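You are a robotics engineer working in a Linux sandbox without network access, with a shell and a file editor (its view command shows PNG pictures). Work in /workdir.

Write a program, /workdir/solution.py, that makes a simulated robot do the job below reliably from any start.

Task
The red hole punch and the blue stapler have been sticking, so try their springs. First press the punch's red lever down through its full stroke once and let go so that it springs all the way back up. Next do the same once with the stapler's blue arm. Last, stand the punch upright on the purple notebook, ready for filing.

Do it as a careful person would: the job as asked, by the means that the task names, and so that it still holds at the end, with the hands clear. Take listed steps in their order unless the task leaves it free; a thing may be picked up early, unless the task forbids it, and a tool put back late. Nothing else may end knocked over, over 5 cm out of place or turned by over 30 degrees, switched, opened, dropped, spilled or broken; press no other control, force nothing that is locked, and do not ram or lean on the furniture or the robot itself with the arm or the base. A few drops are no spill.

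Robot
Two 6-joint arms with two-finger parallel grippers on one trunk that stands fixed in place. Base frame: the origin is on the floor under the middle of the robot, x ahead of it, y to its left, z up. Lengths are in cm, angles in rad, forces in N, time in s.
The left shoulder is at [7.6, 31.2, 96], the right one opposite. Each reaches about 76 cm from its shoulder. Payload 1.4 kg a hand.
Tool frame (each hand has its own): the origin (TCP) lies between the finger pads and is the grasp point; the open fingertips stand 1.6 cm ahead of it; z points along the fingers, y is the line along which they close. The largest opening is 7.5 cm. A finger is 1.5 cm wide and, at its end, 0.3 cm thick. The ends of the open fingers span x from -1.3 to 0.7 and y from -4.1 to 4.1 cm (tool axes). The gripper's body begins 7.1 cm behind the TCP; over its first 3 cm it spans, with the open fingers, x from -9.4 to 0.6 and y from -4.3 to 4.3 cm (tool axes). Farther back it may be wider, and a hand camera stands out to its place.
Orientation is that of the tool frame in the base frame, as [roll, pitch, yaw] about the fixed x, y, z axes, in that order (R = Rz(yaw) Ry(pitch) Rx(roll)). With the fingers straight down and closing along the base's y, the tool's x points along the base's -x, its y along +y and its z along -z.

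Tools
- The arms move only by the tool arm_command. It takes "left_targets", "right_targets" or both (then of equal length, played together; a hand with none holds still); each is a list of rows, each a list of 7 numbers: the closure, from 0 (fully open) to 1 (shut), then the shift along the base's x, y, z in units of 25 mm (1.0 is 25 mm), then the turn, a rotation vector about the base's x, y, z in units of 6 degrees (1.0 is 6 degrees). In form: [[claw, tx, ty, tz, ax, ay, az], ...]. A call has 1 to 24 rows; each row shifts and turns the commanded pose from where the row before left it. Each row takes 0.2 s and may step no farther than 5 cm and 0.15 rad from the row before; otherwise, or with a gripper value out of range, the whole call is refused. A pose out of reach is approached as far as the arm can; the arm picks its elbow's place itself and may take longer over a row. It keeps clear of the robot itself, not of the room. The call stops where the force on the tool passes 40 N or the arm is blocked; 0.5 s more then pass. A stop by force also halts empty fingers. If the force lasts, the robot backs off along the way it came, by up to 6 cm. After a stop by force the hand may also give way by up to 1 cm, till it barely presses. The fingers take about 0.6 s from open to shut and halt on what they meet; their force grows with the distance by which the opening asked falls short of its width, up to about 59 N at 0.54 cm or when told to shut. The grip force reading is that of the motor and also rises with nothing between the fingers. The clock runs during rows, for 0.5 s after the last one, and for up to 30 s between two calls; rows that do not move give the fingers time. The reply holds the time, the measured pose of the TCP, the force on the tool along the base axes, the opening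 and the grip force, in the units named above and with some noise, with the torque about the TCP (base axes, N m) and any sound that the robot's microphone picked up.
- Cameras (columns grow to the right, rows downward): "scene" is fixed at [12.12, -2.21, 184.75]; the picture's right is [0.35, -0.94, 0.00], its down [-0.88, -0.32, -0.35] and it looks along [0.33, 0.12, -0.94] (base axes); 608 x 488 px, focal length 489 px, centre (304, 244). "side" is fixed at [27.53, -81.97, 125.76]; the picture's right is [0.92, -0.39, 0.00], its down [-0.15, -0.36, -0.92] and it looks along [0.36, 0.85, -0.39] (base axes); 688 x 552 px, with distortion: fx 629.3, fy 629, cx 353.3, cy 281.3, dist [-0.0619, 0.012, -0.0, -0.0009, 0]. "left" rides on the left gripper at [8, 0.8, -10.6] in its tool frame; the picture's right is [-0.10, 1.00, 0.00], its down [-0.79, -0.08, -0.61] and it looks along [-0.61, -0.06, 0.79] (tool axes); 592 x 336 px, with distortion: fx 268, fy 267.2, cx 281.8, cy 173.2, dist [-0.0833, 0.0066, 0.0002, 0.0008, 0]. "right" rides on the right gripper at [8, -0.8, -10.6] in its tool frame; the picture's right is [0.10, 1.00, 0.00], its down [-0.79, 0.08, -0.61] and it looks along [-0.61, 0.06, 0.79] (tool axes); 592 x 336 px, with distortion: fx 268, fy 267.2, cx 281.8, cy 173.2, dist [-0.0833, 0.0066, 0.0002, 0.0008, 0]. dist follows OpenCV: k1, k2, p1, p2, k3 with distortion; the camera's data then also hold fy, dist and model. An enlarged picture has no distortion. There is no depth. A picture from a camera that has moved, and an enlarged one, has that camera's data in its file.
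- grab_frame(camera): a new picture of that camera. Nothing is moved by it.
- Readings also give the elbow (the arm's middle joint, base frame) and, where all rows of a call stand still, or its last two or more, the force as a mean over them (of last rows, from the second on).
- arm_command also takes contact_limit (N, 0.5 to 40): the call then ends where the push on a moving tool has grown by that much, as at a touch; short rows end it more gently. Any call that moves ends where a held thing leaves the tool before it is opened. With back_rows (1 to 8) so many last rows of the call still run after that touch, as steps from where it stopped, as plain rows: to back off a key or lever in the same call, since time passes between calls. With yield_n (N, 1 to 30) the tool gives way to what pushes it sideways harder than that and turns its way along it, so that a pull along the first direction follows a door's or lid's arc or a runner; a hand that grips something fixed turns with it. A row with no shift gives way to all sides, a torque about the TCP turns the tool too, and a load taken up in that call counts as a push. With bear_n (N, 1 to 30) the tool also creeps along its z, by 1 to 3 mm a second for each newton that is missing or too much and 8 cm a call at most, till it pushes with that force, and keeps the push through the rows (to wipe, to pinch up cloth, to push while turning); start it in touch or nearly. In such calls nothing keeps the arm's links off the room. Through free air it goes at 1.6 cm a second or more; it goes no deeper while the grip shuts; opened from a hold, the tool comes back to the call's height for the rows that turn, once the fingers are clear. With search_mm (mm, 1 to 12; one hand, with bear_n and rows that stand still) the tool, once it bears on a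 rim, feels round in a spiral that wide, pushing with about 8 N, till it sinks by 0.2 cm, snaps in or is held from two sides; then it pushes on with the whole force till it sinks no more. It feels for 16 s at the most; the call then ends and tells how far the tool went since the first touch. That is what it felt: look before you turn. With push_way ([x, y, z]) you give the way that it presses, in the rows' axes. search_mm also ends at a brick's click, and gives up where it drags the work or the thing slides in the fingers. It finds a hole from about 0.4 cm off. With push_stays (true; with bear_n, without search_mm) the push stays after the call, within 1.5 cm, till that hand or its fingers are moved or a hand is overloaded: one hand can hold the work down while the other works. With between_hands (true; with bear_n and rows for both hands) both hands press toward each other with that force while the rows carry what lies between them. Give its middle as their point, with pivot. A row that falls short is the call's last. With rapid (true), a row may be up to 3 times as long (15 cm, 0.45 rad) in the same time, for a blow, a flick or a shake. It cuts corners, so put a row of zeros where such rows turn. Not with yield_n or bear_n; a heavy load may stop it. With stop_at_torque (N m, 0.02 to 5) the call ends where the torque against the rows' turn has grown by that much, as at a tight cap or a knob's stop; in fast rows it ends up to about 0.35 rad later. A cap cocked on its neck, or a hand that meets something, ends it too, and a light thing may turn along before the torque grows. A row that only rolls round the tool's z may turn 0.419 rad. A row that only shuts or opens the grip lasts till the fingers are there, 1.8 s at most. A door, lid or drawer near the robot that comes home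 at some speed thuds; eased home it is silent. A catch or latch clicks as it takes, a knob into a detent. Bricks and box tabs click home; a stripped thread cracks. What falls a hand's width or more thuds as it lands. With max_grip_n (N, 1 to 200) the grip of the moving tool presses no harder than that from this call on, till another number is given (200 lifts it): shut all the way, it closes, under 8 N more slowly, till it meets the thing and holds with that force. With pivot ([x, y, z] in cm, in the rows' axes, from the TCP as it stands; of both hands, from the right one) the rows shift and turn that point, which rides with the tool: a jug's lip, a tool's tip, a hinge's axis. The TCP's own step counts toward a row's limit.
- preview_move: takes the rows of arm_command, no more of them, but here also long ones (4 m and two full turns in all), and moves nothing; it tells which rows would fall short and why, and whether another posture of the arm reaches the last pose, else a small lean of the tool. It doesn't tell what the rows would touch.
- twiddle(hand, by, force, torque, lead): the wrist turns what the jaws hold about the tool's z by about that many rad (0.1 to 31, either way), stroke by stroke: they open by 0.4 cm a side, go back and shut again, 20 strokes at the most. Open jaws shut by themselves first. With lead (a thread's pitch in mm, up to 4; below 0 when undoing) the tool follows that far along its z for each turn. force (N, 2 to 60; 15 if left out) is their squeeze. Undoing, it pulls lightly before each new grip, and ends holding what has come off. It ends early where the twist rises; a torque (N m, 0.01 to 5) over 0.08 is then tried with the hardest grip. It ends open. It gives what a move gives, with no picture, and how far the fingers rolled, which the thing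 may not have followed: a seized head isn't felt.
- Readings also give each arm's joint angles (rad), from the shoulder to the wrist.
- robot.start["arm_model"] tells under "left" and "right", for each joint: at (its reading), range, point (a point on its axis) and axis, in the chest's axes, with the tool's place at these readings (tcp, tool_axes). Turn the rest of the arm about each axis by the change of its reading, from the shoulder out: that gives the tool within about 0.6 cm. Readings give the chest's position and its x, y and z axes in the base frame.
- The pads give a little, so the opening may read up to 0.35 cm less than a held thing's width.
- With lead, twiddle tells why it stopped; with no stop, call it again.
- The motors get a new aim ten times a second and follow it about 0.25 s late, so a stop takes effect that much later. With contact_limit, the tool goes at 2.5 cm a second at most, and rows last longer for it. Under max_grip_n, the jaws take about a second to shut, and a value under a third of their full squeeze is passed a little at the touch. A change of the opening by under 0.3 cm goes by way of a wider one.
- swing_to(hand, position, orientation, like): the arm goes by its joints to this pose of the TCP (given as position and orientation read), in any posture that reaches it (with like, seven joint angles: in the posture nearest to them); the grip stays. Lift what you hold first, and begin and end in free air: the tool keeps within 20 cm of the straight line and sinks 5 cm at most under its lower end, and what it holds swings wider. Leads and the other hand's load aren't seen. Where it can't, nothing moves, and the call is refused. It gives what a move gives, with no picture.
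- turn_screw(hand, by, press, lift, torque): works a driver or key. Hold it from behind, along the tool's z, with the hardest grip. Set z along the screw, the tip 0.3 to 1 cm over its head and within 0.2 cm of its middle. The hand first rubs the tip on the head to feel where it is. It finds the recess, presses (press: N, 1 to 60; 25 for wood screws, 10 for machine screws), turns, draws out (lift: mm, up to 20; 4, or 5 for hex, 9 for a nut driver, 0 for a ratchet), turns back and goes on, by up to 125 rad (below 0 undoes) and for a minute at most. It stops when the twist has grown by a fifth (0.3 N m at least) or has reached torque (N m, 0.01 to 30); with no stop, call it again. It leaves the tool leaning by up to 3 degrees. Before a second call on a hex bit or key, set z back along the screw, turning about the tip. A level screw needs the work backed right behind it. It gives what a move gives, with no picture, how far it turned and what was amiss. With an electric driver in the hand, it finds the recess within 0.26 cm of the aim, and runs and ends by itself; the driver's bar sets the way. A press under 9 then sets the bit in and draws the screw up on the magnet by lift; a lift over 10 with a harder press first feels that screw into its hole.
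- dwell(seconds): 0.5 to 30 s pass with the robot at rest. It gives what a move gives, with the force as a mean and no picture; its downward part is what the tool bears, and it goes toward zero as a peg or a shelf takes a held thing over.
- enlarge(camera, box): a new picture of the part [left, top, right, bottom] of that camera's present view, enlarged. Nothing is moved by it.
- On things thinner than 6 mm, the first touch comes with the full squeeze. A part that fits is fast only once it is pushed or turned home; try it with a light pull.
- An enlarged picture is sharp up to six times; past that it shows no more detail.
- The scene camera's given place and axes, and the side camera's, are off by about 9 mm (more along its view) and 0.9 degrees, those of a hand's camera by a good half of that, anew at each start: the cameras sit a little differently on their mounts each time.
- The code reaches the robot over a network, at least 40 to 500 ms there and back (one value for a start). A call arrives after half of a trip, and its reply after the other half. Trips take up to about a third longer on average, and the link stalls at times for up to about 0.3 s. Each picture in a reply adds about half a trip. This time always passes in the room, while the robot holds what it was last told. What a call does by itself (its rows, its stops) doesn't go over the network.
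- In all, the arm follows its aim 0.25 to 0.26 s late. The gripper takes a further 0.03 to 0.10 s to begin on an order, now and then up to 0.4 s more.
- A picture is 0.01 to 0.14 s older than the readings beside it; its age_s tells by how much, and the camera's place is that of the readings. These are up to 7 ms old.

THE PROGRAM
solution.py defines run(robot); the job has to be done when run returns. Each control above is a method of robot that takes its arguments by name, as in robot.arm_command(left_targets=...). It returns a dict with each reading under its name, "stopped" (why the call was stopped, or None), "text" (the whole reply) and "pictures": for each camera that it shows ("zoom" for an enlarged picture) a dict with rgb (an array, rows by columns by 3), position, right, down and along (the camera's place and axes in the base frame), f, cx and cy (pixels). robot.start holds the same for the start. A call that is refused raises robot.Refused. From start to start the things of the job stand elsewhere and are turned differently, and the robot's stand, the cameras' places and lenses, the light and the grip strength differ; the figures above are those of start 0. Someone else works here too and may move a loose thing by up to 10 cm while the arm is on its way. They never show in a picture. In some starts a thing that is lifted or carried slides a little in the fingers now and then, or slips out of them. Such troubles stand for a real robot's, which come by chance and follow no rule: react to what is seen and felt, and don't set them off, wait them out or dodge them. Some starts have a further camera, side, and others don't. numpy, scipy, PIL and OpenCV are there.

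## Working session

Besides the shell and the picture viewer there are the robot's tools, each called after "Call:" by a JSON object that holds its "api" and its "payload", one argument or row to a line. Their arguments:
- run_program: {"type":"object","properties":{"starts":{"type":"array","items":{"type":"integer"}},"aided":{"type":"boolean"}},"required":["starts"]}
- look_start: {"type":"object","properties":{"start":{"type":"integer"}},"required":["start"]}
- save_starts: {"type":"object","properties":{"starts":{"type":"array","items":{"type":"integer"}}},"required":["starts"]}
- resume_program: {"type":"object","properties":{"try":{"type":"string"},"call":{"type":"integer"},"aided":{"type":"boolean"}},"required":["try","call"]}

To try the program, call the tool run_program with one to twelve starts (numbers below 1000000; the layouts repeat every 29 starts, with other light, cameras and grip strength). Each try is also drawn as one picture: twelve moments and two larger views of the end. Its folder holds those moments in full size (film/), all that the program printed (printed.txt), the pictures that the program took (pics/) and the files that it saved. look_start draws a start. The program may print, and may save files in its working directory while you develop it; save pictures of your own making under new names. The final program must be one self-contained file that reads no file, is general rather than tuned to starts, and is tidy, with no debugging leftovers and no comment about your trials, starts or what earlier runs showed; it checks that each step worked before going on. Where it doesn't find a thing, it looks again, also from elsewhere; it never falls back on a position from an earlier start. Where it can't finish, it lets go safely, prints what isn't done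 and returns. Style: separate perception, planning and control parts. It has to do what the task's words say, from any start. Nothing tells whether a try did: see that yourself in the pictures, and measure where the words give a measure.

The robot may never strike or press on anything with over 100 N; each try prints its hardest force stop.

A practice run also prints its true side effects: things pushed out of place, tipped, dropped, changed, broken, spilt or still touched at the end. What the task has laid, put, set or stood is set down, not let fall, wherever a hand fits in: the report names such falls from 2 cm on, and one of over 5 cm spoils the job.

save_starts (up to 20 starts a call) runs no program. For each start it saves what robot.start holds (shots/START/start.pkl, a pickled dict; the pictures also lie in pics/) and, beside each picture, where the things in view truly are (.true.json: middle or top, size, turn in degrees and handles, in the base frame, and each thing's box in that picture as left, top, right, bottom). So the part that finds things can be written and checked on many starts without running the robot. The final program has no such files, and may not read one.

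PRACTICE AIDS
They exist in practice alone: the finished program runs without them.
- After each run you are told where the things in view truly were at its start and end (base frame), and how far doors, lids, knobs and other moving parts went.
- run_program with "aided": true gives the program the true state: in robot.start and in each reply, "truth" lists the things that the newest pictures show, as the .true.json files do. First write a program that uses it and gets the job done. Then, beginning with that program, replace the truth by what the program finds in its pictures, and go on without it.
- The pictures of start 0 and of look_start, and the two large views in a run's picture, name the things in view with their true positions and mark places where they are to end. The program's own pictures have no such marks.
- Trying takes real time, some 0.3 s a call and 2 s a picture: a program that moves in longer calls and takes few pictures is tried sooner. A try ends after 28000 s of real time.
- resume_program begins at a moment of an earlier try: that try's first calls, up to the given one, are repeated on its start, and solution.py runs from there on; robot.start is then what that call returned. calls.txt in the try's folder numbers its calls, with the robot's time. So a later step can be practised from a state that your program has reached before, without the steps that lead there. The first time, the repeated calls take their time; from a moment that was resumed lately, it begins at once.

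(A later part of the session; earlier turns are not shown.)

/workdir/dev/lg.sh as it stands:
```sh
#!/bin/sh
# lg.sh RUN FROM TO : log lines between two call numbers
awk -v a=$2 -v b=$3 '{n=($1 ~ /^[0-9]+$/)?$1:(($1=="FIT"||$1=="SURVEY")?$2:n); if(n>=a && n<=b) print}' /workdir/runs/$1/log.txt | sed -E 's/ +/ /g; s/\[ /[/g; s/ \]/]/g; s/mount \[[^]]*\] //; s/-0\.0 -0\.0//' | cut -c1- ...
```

Call:
{"api": "run_program", "payload": {
  "starts": [232,253,292,293,294,296,297,301,302,305,310,311],
  "aided": true
}}

```text
start 232: the program ran to its end; ended at 188 s after 117 calls; force stops 0; side effects: none; picture: runs/042_start232/film.png
truly, at the start (base frame, cm): hole punch lever middle [55.7, 20.6, 85.8], turned to -0.0 degrees (shut 0.0, open 16.0); stapler arm middle [59.1, 5.0, 84.1], turned to -0.0 degrees (shut 0.0, open 9.0); hole punch middle [56.6, 20.1, 81.9], turned -120.0 degrees; notebook middle [63.3, -27.9, 80.6], turned 0.0 degrees; sponge middle [58.7, -45.0, 81.6]; mug middle [60.7, -8.0, 84.7], turned 150.0 degrees; spray bottle middle [76.7, -43.0, 93.5], turned -90.0 degrees; spray bottle trigger middle [76.7, -39.3, 102.5], turned to -0.0 degrees (shut 0.0, open 20.0); stapler middle [59.0, 5.0, 81.6], turned 0.0 degrees; tumbler middle [78.7, -15.0, 84.6], turned 0.0 degrees
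truly, at the end (base frame, cm): hole punch lever middle [63.7, -27.1, 87.1], turned to -0.0 degrees (shut 0.0, open 16.0); stapler arm middle [59.1, 5.0, 84.1], turned to -0.0 degrees (shut 0.0, open 9.0); hole punch middle [64.1, -28.1, 83.2], turned -160.0 degrees; notebook middle [63.4, -27.9, 80.6], turned 0.0 degrees; sponge middle [58.7, -45.0, 81.6]
truly, parts that move: hole punch lever turns from 0 (shut) to 16 (open) degrees: -0 at the start, -0 to 16 on the way, -0 at the end; stapler arm turns from 0 (shut) to 9 (open) degrees: -0 at the start, -0 to 9 on the way, -0 at the end; spray bottle trigger turns from 0 (shut) to 20 (open) degrees: -0 at the start, -0 to -0 on the way, -0 at the end; top sideboard drawer slides from 0 (shut) to 308 (open) mm: 0 at the start, 0 to 0 on the way, 0 at the end
Trying again: the hole punch does not stand as it did
Done.

start 253: the program ran to its end; ended at 205 s after 132 calls; force stops 0; side effects: none; picture: runs/042_start253/film.png
truly, at the start (base frame, cm): hole punch lever middle [65.0, 26.0, 85.8], turned to -0.0 degrees (shut 0.0, open 16.0); stapler arm middle [59.1, 10.0, 84.1], turned to -0.0 degrees (shut 0.0, open 9.0); hole punch middle [64.8, 25.0, 81.9], turned 170.0 degrees; notebook middle [55.7, -24.5, 80.6], turned 89.0 degrees; sponge middle [58.7, -40.0, 81.6]; mug middle [60.7, -3.0, 84.7], turned 150.0 degrees; spray bottle middle [76.7, -38.0, 93.5], turned -90.0 degrees; spray bottle trigger middle [76.7, -34.3, 102.5], turned to -0.0 degrees (shut 0.0, open 20.0); tumbler middle [78.7, -10.0, 84.6], turned 0.0 degrees
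truly, at the end (base frame, cm): hole punch lever middle [53.0, -22.9, 87.1], turned to -0.0 degrees (shut 0.0, open 16.0); stapler arm middle [59.1, 10.0, 84.1], turned to -0.0 degrees (shut 0.0, open 9.0); hole punch middle [53.2, -23.9, 83.2], turned -170.0 degrees; notebook middle [55.7, -24.5, 80.6], turned 88.0 degrees; sponge middle [58.7, -40.0, 81.6]
truly, parts that move: hole punch lever turns from 0 (shut) to 16 (open) degrees: -0 at the start, -0 to 16 on the way, -0 at the end; stapler arm turns from 0 (shut) to 9 (open) degrees: -0 at the start, -0 to 9 on the way, -0 at the end; spray bottle trigger turns from 0 (shut) to 20 (open) degrees: -0 at the start, -0 to -0 on the way, -0 at the end; top sideboard drawer slides from 0 (shut) to 308 (open) mm: 0 at the start, 0 to 0 on the way, 0 at the end
Done.

start 292: the program ran to its end; ended at 166 s after 113 calls; force stops 0; side effects: none; picture: runs/042_start292/film.png
truly, at the start (base frame, cm): hole punch lever middle [67.4, 23.5, 85.8], turned to -0.0 degrees (shut 0.0, open 16.0); stapler arm middle [64.1, 10.0, 84.1], turned to -0.0 degrees (shut 0.0, open 9.0); hole punch middle [66.7, 22.7, 81.9], turned 137.0 degrees; notebook middle [65.5, -23.1, 80.6], turned 89.0 degrees; sponge middle [63.7, -40.0, 81.6]; mug middle [65.7, -3.0, 84.7], turned 150.0 degrees; spray bottle middle [81.7, -38.0, 93.5], turned -90.0 degrees; spray bottle trigger middle [81.7, -34.3, 102.5], turned to -0.0 degrees (shut 0.0, open 20.0)
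truly, at the end (base frame, cm): hole punch lever middle [73.4, 28.8, 85.8], turned to -0.0 degrees (shut 0.0, open 16.0); stapler arm middle [64.1, 10.0, 84.1], turned to -0.0 degrees (shut 0.0, open 9.0); hole punch middle [72.7, 28.1, 81.9], turned 131.0 degrees; notebook middle [65.5, -23.1, 80.6], turned 89.0 degrees
truly, parts that move: hole punch lever turns from 0 (shut) to 16 (open) degrees: -0 at the start, -0 to 4.3 on the way, -0 at the end; stapler arm turns from 0 (shut) to 9 (open) degrees: -0 at the start, -0 to -0 on the way, -0 at the end; spray bottle trigger turns from 0 (shut) to 20 (open) degrees: -0 at the start, -0 to -0 on the way, -0 at the end; top sideboard drawer slides from 0 (shut) to 308 (open) mm: 0 at the start, 0 to 0 on the way, 0 at the end
Trying again: the hole punch does not stand as it did
Trying again: the left arm stalled in its push
Trying again: the left arm stalled in its push
Trying again: cannot get at the punch
Trying again: the left arm stalled in its push
Not done (the left arm stalled in its push): press the punch's lever; press the stapler's arm; stand the punch on the notebook

start 293: the program ran to its end; ended at 161 s after 93 calls; force stops 0; side effects: none; picture: runs/042_start293/film.png
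truly, at the start (base frame, cm): hole punch lever middle [52.8, 27.8, 85.8], turned to -0.0 degrees (shut 0.0, open 16.0); stapler arm middle [59.1, 10.0, 84.1], turned to -0.0 degrees (shut 0.0, open 9.0); hole punch middle [53.4, 26.9, 81.9], turned -147.0 degrees; notebook middle [57.3, -21.0, 80.6], turned 101.0 degrees; sponge middle [58.7, -40.0, 81.6]; mug middle [60.7, -3.0, 84.7], turned 150.0 degrees; spray bottle middle [76.7, -38.0, 93.5], turned -90.0 degrees; spray bottle trigger middle [76.7, -34.3, 102.5], turned to -0.0 degrees (shut 0.0, open 20.0); tumbler middle [78.7, -10.0, 84.6], turned 0.0 degrees
truly, at the end (base frame, cm): hole punch lever middle [56.6, -19.2, 87.1], turned to -0.0 degrees (shut 0.0, open 16.0); stapler arm middle [59.1, 10.0, 84.1], turned to -0.0 degrees (shut 0.0, open 9.0); hole punch middle [56.8, -20.2, 83.2], turned -166.0 degrees; notebook middle [57.3, -21.0, 80.6], turned 101.0 degrees; sponge middle [58.7, -40.0, 81.6]
truly, parts that move: hole punch lever turns from 0 (shut) to 16 (open) degrees: -0 at the start, -0 to 16 on the way, -0 at the end; stapler arm turns from 0 (shut) to 9 (open) degrees: -0 at the start, -0 to 9 on the way, -0 at the end; spray bottle trigger turns from 0 (shut) to 20 (open) degrees: -0 at the start, -0 to -0 on the way, -0 at the end; top sideboard drawer slides from 0 (shut) to 308 (open) mm: 0 at the start, 0 to 0 on the way, 0 at the end
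Done.

start 294: the program ran to its end; ended at 163 s after 99 calls; force stops 0; side effects: none; picture: runs/042_start294/film.png
truly, at the start (base frame, cm): hole punch lever middle [56.3, 24.2, 85.8], turned to -0.0 degrees (shut 0.0, open 16.0); stapler arm middle [59.1, 10.0, 84.1], turned to -0.0 degrees (shut 0.0, open 9.0); hole punch middle [56.1, 25.2, 81.9], turned 10.0 degrees; notebook middle [58.5, -21.6, 80.6], turned 106.0 degrees; sponge middle [58.7, -40.0, 81.6]; mug middle [60.7, -3.0, 84.7], turned 150.0 degrees; spray bottle middle [76.7, -38.0, 93.5], turned -90.0 degrees; spray bottle trigger middle [76.7, -34.3, 102.5], turned to -0.0 degrees (shut 0.0, open 20.0); tumbler middle [78.7, -10.0, 84.6], turned 0.0 degrees
truly, at the end (base frame, cm): hole punch lever middle [56.9, -21.9, 87.1], turned to -0.0 degrees (shut 0.0, open 16.0); stapler arm middle [59.1, 10.0, 84.1], turned to -0.0 degrees (shut 0.0, open 9.0); hole punch middle [57.9, -21.7, 83.2], turned -81.0 degrees; notebook middle [58.5, -21.6, 80.6], turned 106.0 degrees; sponge middle [58.7, -40.0, 81.6]
truly, parts that move: hole punch lever turns from 0 (shut) to 16 (open) degrees: -0 at the start, -0 to 16 on the way, -0 at the end; stapler arm turns from 0 (shut) to 9 (open) degrees: -0 at the start, -0 to 9 on the way, -0 at the end; spray bottle trigger turns from 0 (shut) to 20 (open) degrees: -0 at the start, -0 to -0 on the way, -0 at the end; top sideboard drawer slides from 0 (shut) to 308 (open) mm: 0 at the start, 0 to 0 on the way, 0 at the end
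Done.

start 296: the program ran to its end; ended at 158 s after 99 calls; force stops 0; side effects: none; picture: runs/042_start296/film.png
truly, at the start (base frame, cm): hole punch lever middle [52.0, 18.6, 85.8], turned to -0.0 degrees (shut 0.0, open 16.0); stapler arm middle [59.1, 5.0, 84.1], turned to -0.0 degrees (shut 0.0, open 9.0); hole punch middle [52.0, 19.6, 81.9], turned -1.0 degrees; notebook middle [59.6, -24.7, 80.6], turned 85.0 degrees; sponge middle [58.7, -45.0, 81.6]; mug middle [60.7, -8.0, 84.7], turned 150.0 degrees; spray bottle middle [76.7, -43.0, 93.5], turned -90.0 degrees; spray bottle trigger middle [76.7, -39.3, 102.5], turned to -0.0 degrees (shut 0.0, open 20.0); stapler middle [59.0, 5.0, 81.6], turned 0.0 degrees; tumbler middle [78.7, -15.0, 84.6], turned 0.0 degrees
truly, at the end (base frame, cm): hole punch lever middle [57.5, -24.4, 87.1], turned to -0.0 degrees (shut 0.0, open 16.0); stapler arm middle [59.1, 5.0, 84.1], turned to -0.0 degrees (shut 0.0, open 9.0); hole punch middle [58.5, -24.5, 83.2], turned -95.0 degrees; notebook middle [59.7, -24.7, 80.6], turned 85.0 degrees; sponge middle [58.7, -45.0, 81.6]
truly, parts that move: hole punch lever turns from 0 (shut) to 16 (open) degrees: -0 at the start, -0 to 16 on the way, -0 at the end; stapler arm turns from 0 (shut) to 9 (open) degrees: -0 at the start, -0 to 9 on the way, -0 at the end; spray bottle trigger turns from 0 (shut) to 20 (open) degrees: -0 at the start, -0 to -0 on the way, -0 at the end; top sideboard drawer slides from 0 (shut) to 308 (open) mm: 0 at the start, 0 to 0 on the way, 0 at the end
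Done.

start 297: the program ran to its end; ended at 256 s after 163 calls; force stops 0; side effects: none; picture: runs/042_start297/film.png
truly, at the start (base frame, cm): hole punch lever middle [68.3, 25.0, 85.8], turned to -0.0 degrees (shut 0.0, open 16.0); stapler arm middle [64.1, 5.0, 84.1], turned to -0.0 degrees (shut 0.0, open 9.0); hole punch middle [69.2, 24.6, 81.9], turned -115.0 degrees; notebook middle [66.0, -27.0, 80.6], turned 0.0 degrees; sponge middle [63.7, -45.0, 81.6]; mug middle [65.7, -8.0, 84.7], turned 150.0 degrees; spray bottle middle [81.7, -43.0, 93.5], turned -90.0 degrees; stapler middle [64.0, 5.0, 81.6], turned 0.0 degrees
truly, at the end (base frame, cm): hole punch lever middle [65.0, -25.6, 87.1], turned to -0.0 degrees (shut 0.0, open 16.0); stapler arm middle [64.1, 5.0, 84.1], turned to -0.0 degrees (shut 0.0, open 9.0); hole punch middle [66.0, -25.8, 83.2], turned -100.0 degrees; notebook middle [66.0, -27.0, 80.6], turned 0.0 degrees
truly, parts that move: hole punch lever turns from 0 (shut) to 16 (open) degrees: -0 at the start, -0 to 16 on the way, -0 at the end; stapler arm turns from 0 (shut) to 9 (open) degrees: -0 at the start, -0 to 9 on the way, -0 at the end; spray bottle trigger turns from 0 (shut) to 20 (open) degrees: -0 at the start, -0 to -0 on the way, -0 at the end; top sideboard drawer slides from 0 (shut) to 308 (open) mm: 0 at the start, 0 to 0 on the way, 0 at the end
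Trying again: the hole punch does not stand as it did
Trying again: the hole punch does not stand as it did
Trying again: the hole punch does not stand as it did
Trying again: the punch had to be brought nearer
Done.

start 301: the program ran to its end; ended at 180 s after 101 calls; force stops 0; side effects: none; picture: runs/042_start301/film.png
truly, at the start (base frame, cm): hole punch lever middle [58.0, 25.2, 85.8], turned to -0.0 degrees (shut 0.0, open 16.0); stapler arm middle [64.1, 10.0, 84.1], turned to -0.0 degrees (shut 0.0, open 9.0); hole punch middle [59.0, 24.9, 81.9], turned -109.0 degrees; notebook middle [62.8, -21.2, 80.6], turned -90.0 degrees; sponge middle [63.7, -40.0, 81.6]; mug middle [65.7, -3.0, 84.7], turned 150.0 degrees; spray bottle middle [81.7, -38.0, 93.5], turned -90.0 degrees; spray bottle trigger middle [81.7, -34.3, 102.5], turned to -0.0 degrees (shut 0.0, open 20.0)
truly, at the end (base frame, cm): hole punch lever middle [61.8, -21.4, 87.1], turned to -0.0 degrees (shut 0.0, open 16.0); stapler arm middle [64.1, 10.0, 84.1], turned to -0.0 degrees (shut 0.0, open 9.0); hole punch middle [62.8, -21.7, 83.2], turned -108.0 degrees; notebook middle [62.8, -21.2, 80.6], turned -90.0 degrees
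truly, parts that move: hole punch lever turns from 0 (shut) to 16 (open) degrees: -0 at the start, -0 to 16 on the way, -0 at the end; stapler arm turns from 0 (shut) to 9 (open) degrees: -0 at the start, -0 to 9 on the way, -0 at the end; spray bottle trigger turns from 0 (shut) to 20 (open) degrees: -0 at the start, -0 to -0 on the way, -0 at the end; top sideboard drawer slides from 0 (shut) to 308 (open) mm: 0 at the start, 0 to 0 on the way, 0 at the end
Done.

start 302: the program ran to its end; ended at 138 s after 96 calls; force stops 0; side effects: none; picture: runs/042_start302/film.png
truly, at the start (base frame, cm): hole punch lever middle [51.6, 25.4, 85.8], turned to -0.0 degrees (shut 0.0, open 16.0); stapler arm middle [59.1, 10.0, 84.1], turned to -0.0 degrees (shut 0.0, open 9.0); hole punch middle [51.4, 24.4, 81.9], turned 169.0 degrees; notebook middle [58.0, -22.8, 80.6], turned 98.0 degrees; sponge middle [58.7, -40.0, 81.6]; mug middle [60.7, -3.0, 84.7], turned 150.0 degrees; spray bottle middle [76.7, -38.0, 93.5], turned -90.0 degrees; spray bottle trigger middle [76.7, -34.3, 102.5], turned to -0.0 degrees (shut 0.0, open 20.0); tumbler middle [78.7, -10.0, 84.6], turned 0.0 degrees
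truly, at the end (base frame, cm): hole punch lever middle [58.4, -20.6, 87.1], turned to -0.0 degrees (shut 0.0, open 16.0); stapler arm middle [59.1, 10.0, 84.1], turned to -0.0 degrees (shut 0.0, open 9.0); hole punch middle [58.4, -21.7, 83.2], turned -178.0 degrees; notebook middle [58.0, -22.8, 80.6], turned 98.0 degrees; sponge middle [58.7, -40.0, 81.6]
truly, parts that move: hole punch lever turns from 0 (shut) to 16 (open) degrees: -0 at the start, -0 to 16 on the way, -0 at the end; stapler arm turns from 0 (shut) to 9 (open) degrees: -0 at the start, -0 to 9 on the way, -0 at the end; spray bottle trigger turns from 0 (shut) to 20 (open) degrees: -0 at the start, -0 to -0 on the way, -0 at the end; top sideboard drawer slides from 0 (shut) to 308 (open) mm: 0 at the start, 0 to 0 on the way, 0 at the end
Done.

start 305: the program ran to its end; ended at 192 s after 103 calls; force stops 0; side effects: none; picture: runs/042_start305/film.png
truly, at the start (base frame, cm): hole punch lever middle [56.7, 21.9, 85.8], turned to -0.0 degrees (shut 0.0, open 16.0); stapler arm middle [59.1, 5.0, 84.1], turned to -0.0 degrees (shut 0.0, open 9.0); hole punch middle [57.7, 22.0, 81.9], turned -85.0 degrees; notebook middle [57.5, -26.7, 80.6], turned 102.0 degrees; sponge middle [58.7, -45.0, 81.6]; mug middle [60.7, -8.0, 84.7], turned 150.0 degrees; spray bottle middle [76.7, -43.0, 93.5], turned -90.0 degrees; spray bottle trigger middle [76.7, -39.3, 102.5], turned to -0.0 degrees (shut 0.0, open 20.0); stapler middle [59.0, 5.0, 81.6], turned 0.0 degrees; tumbler middle [78.7, -15.0, 84.6], turned 0.0 degrees
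truly, at the end (base frame, cm): hole punch lever middle [57.2, -26.3, 87.1], turned to -0.0 degrees (shut 0.0, open 16.0); stapler arm middle [59.1, 5.0, 84.1], turned to -0.0 degrees (shut 0.0, open 9.0); hole punch middle [58.2, -26.0, 83.2], turned -76.0 degrees; notebook middle [57.6, -26.7, 80.6], turned 102.0 degrees; sponge middle [58.7, -45.0, 81.6]
truly, parts that move: hole punch lever turns from 0 (shut) to 16 (open) degrees: -0 at the start, -0 to 16 on the way, -0 at the end; stapler arm turns from 0 (shut) to 9 (open) degrees: -0 at the start, -0 to 9 on the way, -0 at the end; spray bottle trigger turns from 0 (shut) to 20 (open) degrees: -0 at the start, -0 to -0 on the way, -0 at the end; top sideboard drawer slides from 0 (shut) to 308 (open) mm: 0 at the start, 0 to 0 on the way, 0 at the end; right sideboard door turns from 0 (shut) to 108 (open) degrees: 0 at the start, 0 to 0 on the way, 0 at the end
Done.

start 310: the program ran to its end; ended at 150 s after 98 calls; force stops 0; side effects: none; picture: runs/042_start310/film.png
truly, at the start (base frame, cm): hole punch lever middle [63.3, 23.9, 85.8], turned to -0.0 degrees (shut 0.0, open 16.0); stapler arm middle [59.1, 10.0, 84.1], turned to -0.0 degrees (shut 0.0, open 9.0); hole punch middle [63.2, 24.9, 81.9], turned 4.0 degrees; notebook middle [61.0, -22.0, 80.6], turned 0.0 degrees; sponge middle [58.7, -40.0, 81.6]; mug middle [60.7, -3.0, 84.7], turned 150.0 degrees; spray bottle middle [76.7, -38.0, 93.5], turned -90.0 degrees; spray bottle trigger middle [76.7, -34.3, 102.5], turned to -0.0 degrees (shut 0.0, open 20.0); stapler middle [59.0, 10.0, 81.6], turned 0.0 degrees; tumbler middle [78.7, -10.0, 84.6], turned 0.0 degrees
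truly, at the end (base frame, cm): hole punch lever middle [59.5, -22.8, 87.1], turned to -0.0 degrees (shut 0.0, open 16.0); stapler arm middle [59.1, 10.0, 84.1], turned to -0.0 degrees (shut 0.0, open 9.0); hole punch middle [60.4, -22.3, 83.2], turned -61.0 degrees; notebook middle [61.0, -22.0, 80.6], turned 0.0 degrees; sponge middle [58.7, -40.0, 81.6]
truly, parts that move: hole punch lever turns from 0 (shut) to 16 (open) degrees: -0 at the start, -0 to 16 on the way, -0 at the end; stapler arm turns from 0 (shut) to 9 (open) degrees: -0 at the start, -0 to 9 on the way, -0 at the end; spray bottle trigger turns from 0 (shut) to 20 (open) degrees: -0 at the start, -0 to -0 on the way, -0 at the end; top sideboard drawer slides from 0 (shut) to 308 (open) mm: 0 at the start, 0 to 0 on the way, 0 at the end
Done.

start 311: the program ran to its end; ended at 223 s after 134 calls; force stops 0; side effects: none; picture: runs/042_start311/film.png
truly, at the start (base frame, cm): hole punch lever middle [65.0, 26.0, 85.8], turned to -0.0 degrees (shut 0.0, open 16.0); stapler arm middle [59.1, 10.0, 84.1], turned to -0.0 degrees (shut 0.0, open 9.0); hole punch middle [64.8, 25.0, 81.9], turned 170.0 degrees; notebook middle [55.7, -24.5, 80.6], turned 89.0 degrees; sponge middle [58.7, -40.0, 81.6]; mug middle [60.7, -3.0, 84.7], turned 150.0 degrees; spray bottle middle [76.7, -38.0, 93.5], turned -90.0 degrees; spray bottle trigger middle [76.7, -34.3, 102.5], turned to -0.0 degrees (shut 0.0, open 20.0); tumbler middle [78.7, -10.0, 84.6], turned 0.0 degrees
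truly, at the end (base frame, cm): hole punch lever middle [55.4, -22.6, 87.1], turned to -0.0 degrees (shut 0.0, open 16.0); stapler arm middle [59.1, 10.0, 84.1], turned to -0.0 degrees (shut 0.0, open 9.0); hole punch middle [55.4, -23.6, 83.2], turned 179.0 degrees; notebook middle [55.7, -24.5, 80.6], turned 89.0 degrees; sponge middle [58.7, -40.0, 81.6]
truly, parts that move: hole punch lever turns from 0 (shut) to 16 (open) degrees: -0 at the start, -0 to 16 on the way, -0 at the end; stapler arm turns from 0 (shut) to 9 (open) degrees: -0 at the start, -0 to 9 on the way, -0 at the end; spray bottle trigger turns from 0 (shut) to 20 (open) degrees: -0 at the start, -0 to -0 on the way, -0 at the end; top sideboard drawer slides from 0 (shut) to 308 (open) mm: 0 at the start, 0 to 0 on the way, 0 at the end
Done.
```

```bash
cd /workdir && sh dev/lg.sh 042_start292 18 75 175 | grep -v "^FIT.*m 0.[0-7]"; grep -v "^FIT\|^ " runs/042_start292/log.txt | cut -c1-120
```

```text
 18 l [0.03 0.53 4.8] -> [67.64 25.28 91.54] F [-1.4 -0.3 -1.9] w 0.0 sl56 P[72.4, 27.9, 81.9] y135 t0  
>>> Trying again: the hole punch does not stand as it did
 19 l [0. 0. 4.96] -> [67.94 25.3 98.73] F [-6.5 0.8 -0.2] w 0.0 sl54 P[72.4, 27.9, 81.9] y135 t0  
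 20 l swing -> [66.18 25.58 111.54] F [-2.5 -0.4 -0.6] w 0.0 sl41 P[72.4, 27.9, 81.9] y135 t0  
 21 l swing -> [22.08 52.31 102.9] F [1.9 1.5 -1.] w 0.0 sl75 P[72.4, 27.9, 81.9] y135 t0  
 22 l [0. 0. 0.] -> [22.09 52.21 102.93] F [1.3 1.6 0.4] w 7.51 sl75 P[72.4, 27.9, 81.9] y135 t0  
SURVEY 24 hole punch [72.68 28.09 79.98] y135 m0.99; stapler [64.33 10.32 80.] y-91 m0.97; notebook [65.31 -22.2 79.99] y88 m0.99; off [0.62 0.26 0.] front [0. 51.6]
PLAN left slope 45 y_z 0.71 x2
 25 l swing -> [61.37 31.58 105.18] F [-8.6 1.9 -2.9] w 7.51 sl33 P[72.4, 27.9, 81.9] y135 t0  
 26 l swing -> [62.24 31.66 93.94] F [-4.3 0.4 0.] w 7.51 sl45 P[72.4, 27.9, 81.9] y135 t0  
FIT 27 hole punch [72.77 28.11 79.17] yaw 136.8 ang 0.0 skew [-1.04 -0.27 0.75] m 0.98 c 21 d [0.09 0.03 -0.81] ERR [0.37 0.21 -0.83] 1.8
FIT 27 hole punch [73.53 30.46 78.73] yaw 43.6 ang 0.0 skew [5.91 -2.1 2.41] m 0.84 c 110 d [0.84 2.37 -1.25] ERR [1.13 2.56 -1.27] -91.4
 28 l [0. 0. 0.] -> [62.22 31.7 93.92] F [-2.6 0.2 -0.2] w 0.0 sl45 P[72.4, 27.9, 81.9] y135 t0  
 29 l [9.19 0.4 -3.12] -> [71.44 31.97 91.19] F [-13.3 1.1 -0.7] w 0.0 sl45 P[72.4, 27.9, 81.9] y135 t0  
FIT 30 hole punch [72.71 27.9 79.46] yaw 137.2 ang 0.0 skew [-0.81 0.31 0.89] m 0.97 c 32 d [-0.06 -0.21 0.29] ERR [0.31 -0. -0.54] 2.2
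 31 l [-0.09 -0.06 -0.8] -> [71.51 31.96 90.71] F [3.2 -0.4 1.8] w 0.0 sl45 P[72.4, 27.9, 81.9] y135 t0  
 32 l [-0.14 -0.06 -0.8] -> [71.39 31.9 89.92] F [1. -0.2 2.] w 0.0 sl45 P[72.4, 27.9, 81.9] y135 t0  
 33 l [-0.05 -0.01 -0.8] -> [71.32 31.92 89.16] F [0.8 0.1 2.2] w 0.0 sl45 P[72.4, 27.9, 81.9] y135 t0  
 34 l [-0. -0.03 -0.8] -> [71.3 31.9 88.29] F [-2.1 -0.1 2.] w 0.0 sl45 P[72.4, 27.9, 81.9] y135 t0  
FIT 35 hole punch [72.84 27.75 79.43] yaw 137.3 ang 0.0 skew [-0.77 -0.05 1.02] m 0.95 c 33 d [0.13 -0.15 -0.03] ERR [0.44 -0.15 -0.57] 2.3
 36 l [-2.01 -0.25 -3.17] -> [70.98 31.79 87.85] F [3.4 -0.2 2.9] w 0.0 sl46 P[72.4, 27.9, 81.9] y135 t0  
 37 l [-0.95 -0.15 -1.39] -> [71.03 31.88 87.35] F [5.9 0.5 4.5] w 0.0 sl45 P[72.4, 27.9, 81.9] y135 t0 3.5 -0.0 
 38 l [-0.57 0.06 -1.42] -> [71. 31.78 87.3] F [8.6 -0.5 6.] w 0.0 sl45 P[72.4, 27.9, 81.9] y135 t0 3.7 -0.0 
 39 l [-1.03 -0.03 -1.79] -> [71. 31.88 87.14] F [2.6 0.7 6.6] w 0.0 sl45 P[72.4, 27.9, 81.9] y135 t0 4.3 -0.0 
 40 l [-0.08 0.41 -1.03] -> [71.87 32.09 87.97] F [-1.7 -0.7 1.3] w 0.0 sl42 P[72.4, 28.0, 81.9] y134 t0  : the arm was blocked (hand on something outside); the command
 41 l [-0.46 0.01 4.33] -> [70.51 32.03 89.42] F [-0.8 -0.6 -1.8] w 0.0 sl49 P[72.4, 28.0, 81.9] y134 t0  
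>>> Trying again: the left arm stalled in its push
 42 l [0. 0. 7.08] -> [70.78 32.06 98.3] F [-3.5 0. -0.6] w 0.0 sl47 P[72.4, 28.0, 81.9] y134 t0  
 43 l swing -> [68.94 32.1 111.54] F [4. 0. 3.1] w 0.0 sl35 P[72.4, 28.0, 81.9] y134 t0  
 44 l swing -> [22.1 52.36 103.06] F [2.6 2.9 2.4] w 0.0 sl74 P[72.4, 28.0, 81.9] y134 t0  
 45 l [0. 0. 0.] -> [22.06 52.12 102.99] F [0.9 1. 0.8] w 7.51 sl75 P[72.4, 28.0, 81.9] y134 t0  
SURVEY 47 hole punch [72.78 28.15 79.98] y134 m0.99; stapler [64.37 10.34 80.] y-91 m0.98; notebook [65.36 -22.18 79.99] y88 m0.99; off [0.67 0.27 0.] front [0. 51.6]
PLAN left slope 45 y_z 0.71 x2
 48 l swing -> [61.39 31.68 105.18] F [-1.1 -1.2 -0.9] w 7.51 sl33 P[72.4, 28.0, 81.9] y134 t0  
 49 l swing -> [62.45 31.67 94.06] F [1.4 -0.1 1.9] w 7.51 sl45 P[72.4, 28.0, 81.9] y134 t0  
FIT 50 hole punch [73.11 28.28 79.3] yaw 135.4 ang 0.0 skew [-0.46 -0.99 1.1] m 0.98 c 20 d [0.33 0.13 -0.68] ERR [0.71 0.28 -0.7] 1.4
FIT 50 hole punch [73.52 30.62 78.37] yaw 43.6 ang 0.0 skew [6.98 -0.88 2.24] m 0.84 c 109 d [0.74 2.48 -1.61] ERR [1.12 2.62 -1.63] -90.4
 51 l [0. 0. 0.] -> [62.49 31.71 94.08] F [-1.2 -0.2 0.8] w 0.0 sl45 P[72.4, 28.0, 81.9] y134 t0  
 52 l [9.36 0.55 -3.14] -> [71.67 32.26 91.19] F [-15.3 0.9 -0.6] w 0.0 sl46 P[72.4, 28.0, 81.9] y134 t0  
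FIT 53 hole punch [72.93 27.95 79.4] yaw 136.3 ang 0.0 skew [-0.75 -0.07 1.19] m 0.97 c 29 d [-0.17 -0.33 0.1] ERR [0.53 -0.05 -0.6] 2.3
 54 l [-0.03 -0.22 -0.8] -> [71.84 32.11 90.9] F [0.9 0.2 2.8] w 0.0 sl46 P[72.4, 28.0, 81.9] y134 t0  
 55 l [-0.16 -0.12 -0.8] -> [71.55 32.05 89.71] F [-0.8 0.3 1.] w 0.0 sl46 P[72.4, 28.0, 81.9] y134 t0  
 56 l [0.05 -0.07 -0.8] -> [71.71 31.99 89.32] F [-1.5 0.1 2.4] w 0.0 sl46 P[72.4, 28.0, 81.9] y134 t0  
 57 l [-0.06 -0.03 -0.8] -> [71.62 31.98 88.25] F [3. -0.1 1.8] w 0.0 sl46 P[72.4, 28.0, 81.9] y134 t0  
FIT 58 hole punch [72.97 27.62 79.41] yaw 136.4 ang 0.0 skew [-0.72 -0.33 1.41] m 0.95 c 35 d [0.04 -0.33 0.01] ERR [0.57 -0.38 -0.59] 2.4
 59 l [-2.04 -0.09 -3.16] -> [71.39 31.95 87.9] F [-1.8 0. 4.] w 0.0 sl46 P[72.4, 28.0, 81.9] y134 t0  
 60 l [-0.84 -0.07 -1.3] -> [71.38 32.06 87.55] F [10.2 0. 5.1] w 0.0 sl46 P[72.4, 28.0, 81.9] y134 t0 3.1 -0.0 
 61 l [-0.63 0.08 -1.28] -> [71.4 32.07 87.32] F [8.3 -0.9 5.2] w 0.0 sl46 P[72.4, 28.0, 81.9] y134 t0 4.3 -0.0 
 62 l [-0.99 0.07 -1.99] -> [71.93 32.22 88.07] F [1.6 0. 1.3] w 0.0 sl44 P[72.6, 28.1, 81.9] y133 t0  : the arm was blocked (hand on something outside); the command
 63 l [-0.08 0.04 4.37] -> [71.2 32.14 90.24] F [1.6 0.1 -2.4] w 0.0 sl48 P[72.6, 28.1, 81.9] y133 t0  
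>>> Trying again: the left arm stalled in its push
 64 l [0. 0. 6.26] -> [71.48 32.12 98.64] F [-2.6 -0.2 0.1] w 0.0 sl46 P[72.6, 28.1, 81.9] y133 t0  
 65 l swing -> [69.56 32.08 112.32] F [-9.1 0.6 -3.7] w 0.0 sl34 P[72.6, 28.1, 81.9] y133 t0  
 66 l swing -> [22.05 52.16 102.81] F [2.3 1.8 1.9] w 0.0 sl75 P[72.6, 28.1, 81.9] y133 t0  
 67 l [0. 0. 0.] -> [22.1 52.12 102.81] F [0.6 -0.5 -0.9] w 7.51 sl75 P[72.6, 28.1, 81.9] y133 t0  
SURVEY 69 hole punch [72.95 28.23 79.98] y133 m0.99; stapler [64.42 10.35 80.] y-91 m0.97; notebook [65.41 -22.17 79.99] y88 m0.99; off [0.71 0.28 0.] front [0. 51.6]
>>> Trying again: cannot get at the punch
SURVEY 71 hole punch [72.95 28.23 79.98] y133 m0.99; stapler [64.41 10.35 80.] y-91 m0.98; notebook [65.4 -22.18 79.99] y88 m0.99; off [0.71 0.28 0.] front [0. 51.6]
PLAN left slope 45 y_z 0.71 x2
 72 l swing -> [61.55 31.72 105.26] F [-0.7 -0.3 -1.7] w 7.51 sl33 P[72.6, 28.1, 81.9] y133 t0  
 73 l swing -> [62.57 31.75 93.78] F [4.5 -1.1 1.] w 7.51 sl45 P[72.6, 28.1, 81.9] y133 t0  
FIT 74 hole punch [73.15 28.37 79.3] yaw 133.8 ang 0.0 skew [-0.52 -0.87 0.64] m 0.98 c 16 d [0.2 0.14 -0.68] ERR [0.55 0.27 -0.7] 0.8
FIT 74 hole punch [73.54 30.16 78.5] yaw 42.7 ang 0.0 skew [4.41 -0.62 1.62] m 0.84 c 108 d [0.6 1.93 -1.48] ERR [0.94 2.06 -1.5] -90.3
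 75 l [0. 0. 0.] -> [62.56 31.79 93.75] F [0.8 -0.3 0.] w 0.0 sl45 P[72.6, 28.1, 81.9] y133 t0  
SURVEY 6 hole punch [66.34 22.61 79.98] y137 m0.99; stapler [63.71 10.08 80.  ] y-90 m0.97; notebook [ 64.69 -22.45  79.
PLAN left slope 55 y_z 0.57 x0
>>> Trying again: the hole punch does not stand as it did
SURVEY 24 hole punch [72.68 28.09 79.98] y135 m0.99; stapler [64.33 10.32 80.  ] y-91 m0.97; notebook [ 65.31 -22.2   79
PLAN left slope 45 y_z 0.71 x2
>>> Trying again: the left arm stalled in its push
SURVEY 47 hole punch [72.78 28.15 79.98] y134 m0.99; stapler [64.37 10.34 80.  ] y-91 m0.98; notebook [ 65.36 -22.18  79
PLAN left slope 45 y_z 0.71 x2
>>> Trying again: the left arm stalled in its push
SURVEY 69 hole punch [72.95 28.23 79.98] y133 m0.99; stapler [64.42 10.35 80.  ] y-91 m0.97; notebook [ 65.41 -22.17  79
>>> Trying again: cannot get at the punch
SURVEY 71 hole punch [72.95 28.23 79.98] y133 m0.99; stapler [64.41 10.35 80.  ] y-91 m0.98; notebook [ 65.4  -22.18  79
PLAN left slope 45 y_z 0.71 x2
>>> Trying again: the left arm stalled in its push
SURVEY 93 hole punch [73.12 28.33 79.98] y131 m0.99; stapler [64.55 10.41 80.  ] y-91 m0.97; notebook [ 65.5  -22.11  79
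PLAN left slope 40 y_z -0.54 x2
>>> Not done (the left arm stalled in its push): press the punch's lever; press the stapler's arm; stand the punch on th
```

```bash
cd /workdir && sh dev/lg.sh 042_start297 1 50 175 | grep -v "^ "; sh dev/lg.sh 042_start232 1 24 175 | grep -v "^ "
```

```text
SURVEY 6 hole punch [65.36 24.51 80.] y-114 m0.98; stapler [60.57 4.94 80.] y-89 m0.97; notebook [63.05 -26.74 79.98] y1 m0.99; off [0. 0. 0.] front [-0.01 48.39]
PLAN left slope 60 y_z 0.00 x0
FIT 9 hole punch [70.01 25.2 79.96] yaw -113.0 ang -0.0 skew [-1.4 0.92 -0.05] m 0.77 c 75 d [4.66 0.69 -0.04] ERR [0.81 0.6 -0.04] 2.0
FIT 9 hole punch [67.21 25.39 79.34] yaw -31.1 ang 0.0 skew [-2.46 7.17 4.01] m 0.53 c 183 d [1.86 0.88 -0.66] ERR [-1.99 0.79 -0.66] 83.9
FIT 9 hole punch [77.67 24.18 80.23] yaw 66.2 ang 0.0 skew [-5.65 -12.3 1.26] m 0.71 c 151 d [12.31 -0.33 0.23] ERR [8.47 -0.42 0.23] -178.8
FIT 9 hole punch [73.41 25.23 79.2] yaw 157.4 ang -0.0 skew [0.44 -3.46 2.3] m 0.73 c 134 d [8.05 0.72 -0.8] ERR [4.21 0.63 -0.8] -87.6
>>> Trying again: the hole punch does not stand as it did
SURVEY 14 hole punch [65.36 24.5 80.] y-114 m0.98; stapler [60.57 4.94 80.] y-89 m0.97; notebook [63.07 -26.76 79.98] y1 m0.99; off [0. 0. 0.] front [-0.01 48.39]
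PLAN left slope 60 y_z 0.00 x0
FIT 17 hole punch [70.05 25.45 80.06] yaw -112.2 ang -0.0 skew [-1.77 0.44 0.89] m 0.75 c 80 d [4.7 0.95 0.06] ERR [0.85 0.85 0.06] 2.8
FIT 17 hole punch [67.18 25.55 79.27] yaw -29.7 ang 0.0 skew [-2.07 7.43 3.29] m 0.53 c 183 d [1.82 1.04 -0.73] ERR [-2.02 0.95 -0.73] 85.3
FIT 17 hole punch [77.55 23.99 80.34] yaw 67.8 ang 0.0 skew [-6.67 -12.58 1.45] m 0.73 c 146 d [12.19 -0.51 0.34] ERR [8.35 -0.61 0.34] -177.2
FIT 17 hole punch [73.29 24.87 79.] yaw 156.9 ang -0.0 skew [0.3 -2.93 1.26] m 0.73 c 136 d [7.93 0.37 -0.99] ERR [4.09 0.27 -1.] -88.1
>>> Trying again: the hole punch does not stand as it did
SURVEY 22 hole punch [65.35 24.5 80.] y-114 m0.98; stapler [60.57 4.94 80.] y-89 m0.97; notebook [63.07 -26.76 79.98] y1 m0.99; off [0. 0. 0.] front [-0.01 48.39]
PLAN left slope 60 y_z 0.00 x0
FIT 25 hole punch [70.12 25.4 80.11] yaw -112.0 ang -0.0 skew [-1.87 0.15 0.86] m 0.76 c 79 d [4.77 0.9 0.11] ERR [0.92 0.8 0.11] 3.0
FIT 25 hole punch [67.3 25.48 79.16] yaw -30.4 ang 0.0 skew [-2.33 7.35 3.82] m 0.53 c 183 d [1.94 0.97 -0.84] ERR [-1.9 0.88 -0.84] 84.6
FIT 25 hole punch [77.7 24.36 80.2] yaw 66.6 ang 0.0 skew [-5.6 -12.43 1.57] m 0.72 c 149 d [12.35 -0.15 0.21] ERR [8.5 -0.24 0.2] -178.4
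FIT 25 hole punch [73.17 25.07 79.16] yaw 156.9 ang -0.0 skew [0.47 -3.06 1.62] m 0.74 c 133 d [7.82 0.57 -0.83] ERR [3.97 0.47 -0.84] -88.1
>>> Trying again: the hole punch does not stand as it did
SURVEY 30 hole punch [65.36 24.5 80.] y-114 m0.98; stapler [60.57 4.93 80.] y-89 m0.97; notebook [63.06 -26.75 79.98] y1 m0.99; off [0. 0. 0.] front [-0.01 48.39]
PLAN left d29/m10/u2.2 aside [57.36 22.5 80.] yaw -90 h 13.3
FIT 33 hole punch [68.77 25.16 80.27] yaw -111.0 ang -0.0 skew [0.84 2.51 0.1] m 0.97 c 20 d [3.42 0.65 0.27] ERR [-0.43 0.56 0.27] 4.0
FIT 33 hole punch [67.71 25.1 79.87] yaw -62.5 ang 0.0 skew [-14.57 3.13 14.46] m 0.83 c 168 d [2.35 0.59 -0.13] ERR [-1.49 0.5 -0.13] 52.5
FIT 33 hole punch [77.46 23.59 79.82] yaw 70.0 ang 0.0 skew [-5.37 -13.21 0.93] m 0.55 c 213 d [12.1 -0.91 -0.18] ERR [8.26 -1.01 -0.18] -175.0
FIT 33 hole punch [71.16 25.27 80.67] yaw 156.9 ang 0.0 skew [3.69 -3.15 1.65] m 0.66 c 172 d [5.8 0.76 0.67] ERR [1.96 0.67 0.67] -88.1
FIT 36 hole punch [68.82 24.99 80.32] yaw -110.1 ang 0.0 skew [1.02 2.5 0.3] m 0.94 c 53 d [0.05 -0.17 0.05] ERR [-0.38 0.39 0.32] 4.9
FIT 39 hole punch [68.91 24.6 80.31] yaw -110.3 ang 0.0 skew [0.92 2.29 0.76] m 0.86 c 69 d [0.09 -0.39 -0.01] ERR [-0.29 -0. 0.31] 4.7
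FIT 47 hole punch [57.54 23.45 97.22] yaw -92.1 ang 0.0 skew [-2.42 9.29 1.89] m 0.93 c 49 d [0.17 0.38 0.09] ERR [-1.66 -0.35 1.02] 3.9
SURVEY 6 hole punch [58.78 19.87 80.02] y-121 m0.93; stapler [61.22 4.66 80.01] y-90 m0.96; notebook [65.61 -28.53 80.03] y0 m0.97; off [0. 0. 0.] front [0.01 48.44]
PLAN left slope 70 y_z 0.00 x0
FIT 9 hole punch [56.99 20.72 79.13] yaw -121.4 ang -0.0 skew [1.56 -2.07 1.94] m 0.97 c 18 d [-1.79 0.85 -0.89] ERR [0.39 0.62 -0.87] -1.4
FIT 9 hole punch [55.78 20.01 81.04] yaw -31.1 ang 0.0 skew [0.24 -0.12 1.22] m 0.62 c 148 d [-3. 0.14 1.02] ERR [-0.82 -0.09 1.04] 88.9
FIT 9 hole punch [56.81 20.72 79.14] yaw 58.2 ang 0.0 skew [1.87 -1.48 1.41] m 0.61 c 160 d [-1.97 0.86 -0.88] ERR [0.21 0.62 -0.86] 178.2
FIT 9 hole punch [56.22 19.85 80.57] yaw 148.3 ang 0.0 skew [0.19 -1.07 1.18] m 0.68 c 138 d [-2.56 -0.02 0.54] ERR [-0.38 -0.25 0.57] -91.7
FIT 12 hole punch [56.91 20.36 79.28] yaw -120.4 ang 0.0 skew [0.58 -1.51 1.96] m 0.97 c 17 d [-0.08 -0.36 0.15] ERR [0.31 0.26 -0.72] -0.4
FIT 16 hole punch [60.33 24.68 79.24] yaw -118.7 ang 0.0 skew [-0.89 -1.21 -0.56] m 0.96 c 93 d [3.42 4.32 -0.04] ERR [0.43 -0.42 -0.76] -2.7
>>> Trying again: the hole punch does not stand as it did
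SURVEY 23 hole punch [60.38 25.79 80.02] y-117 m0.92; stapler [59.43 5.51 80.01] y-90 m0.97; notebook [63.82 -27.7 80.03] y-180 m0.97; off [-1.79 0.85 0.] front [0. 48.4]
PLAN left slope 65 y_z 0.00 x0
```

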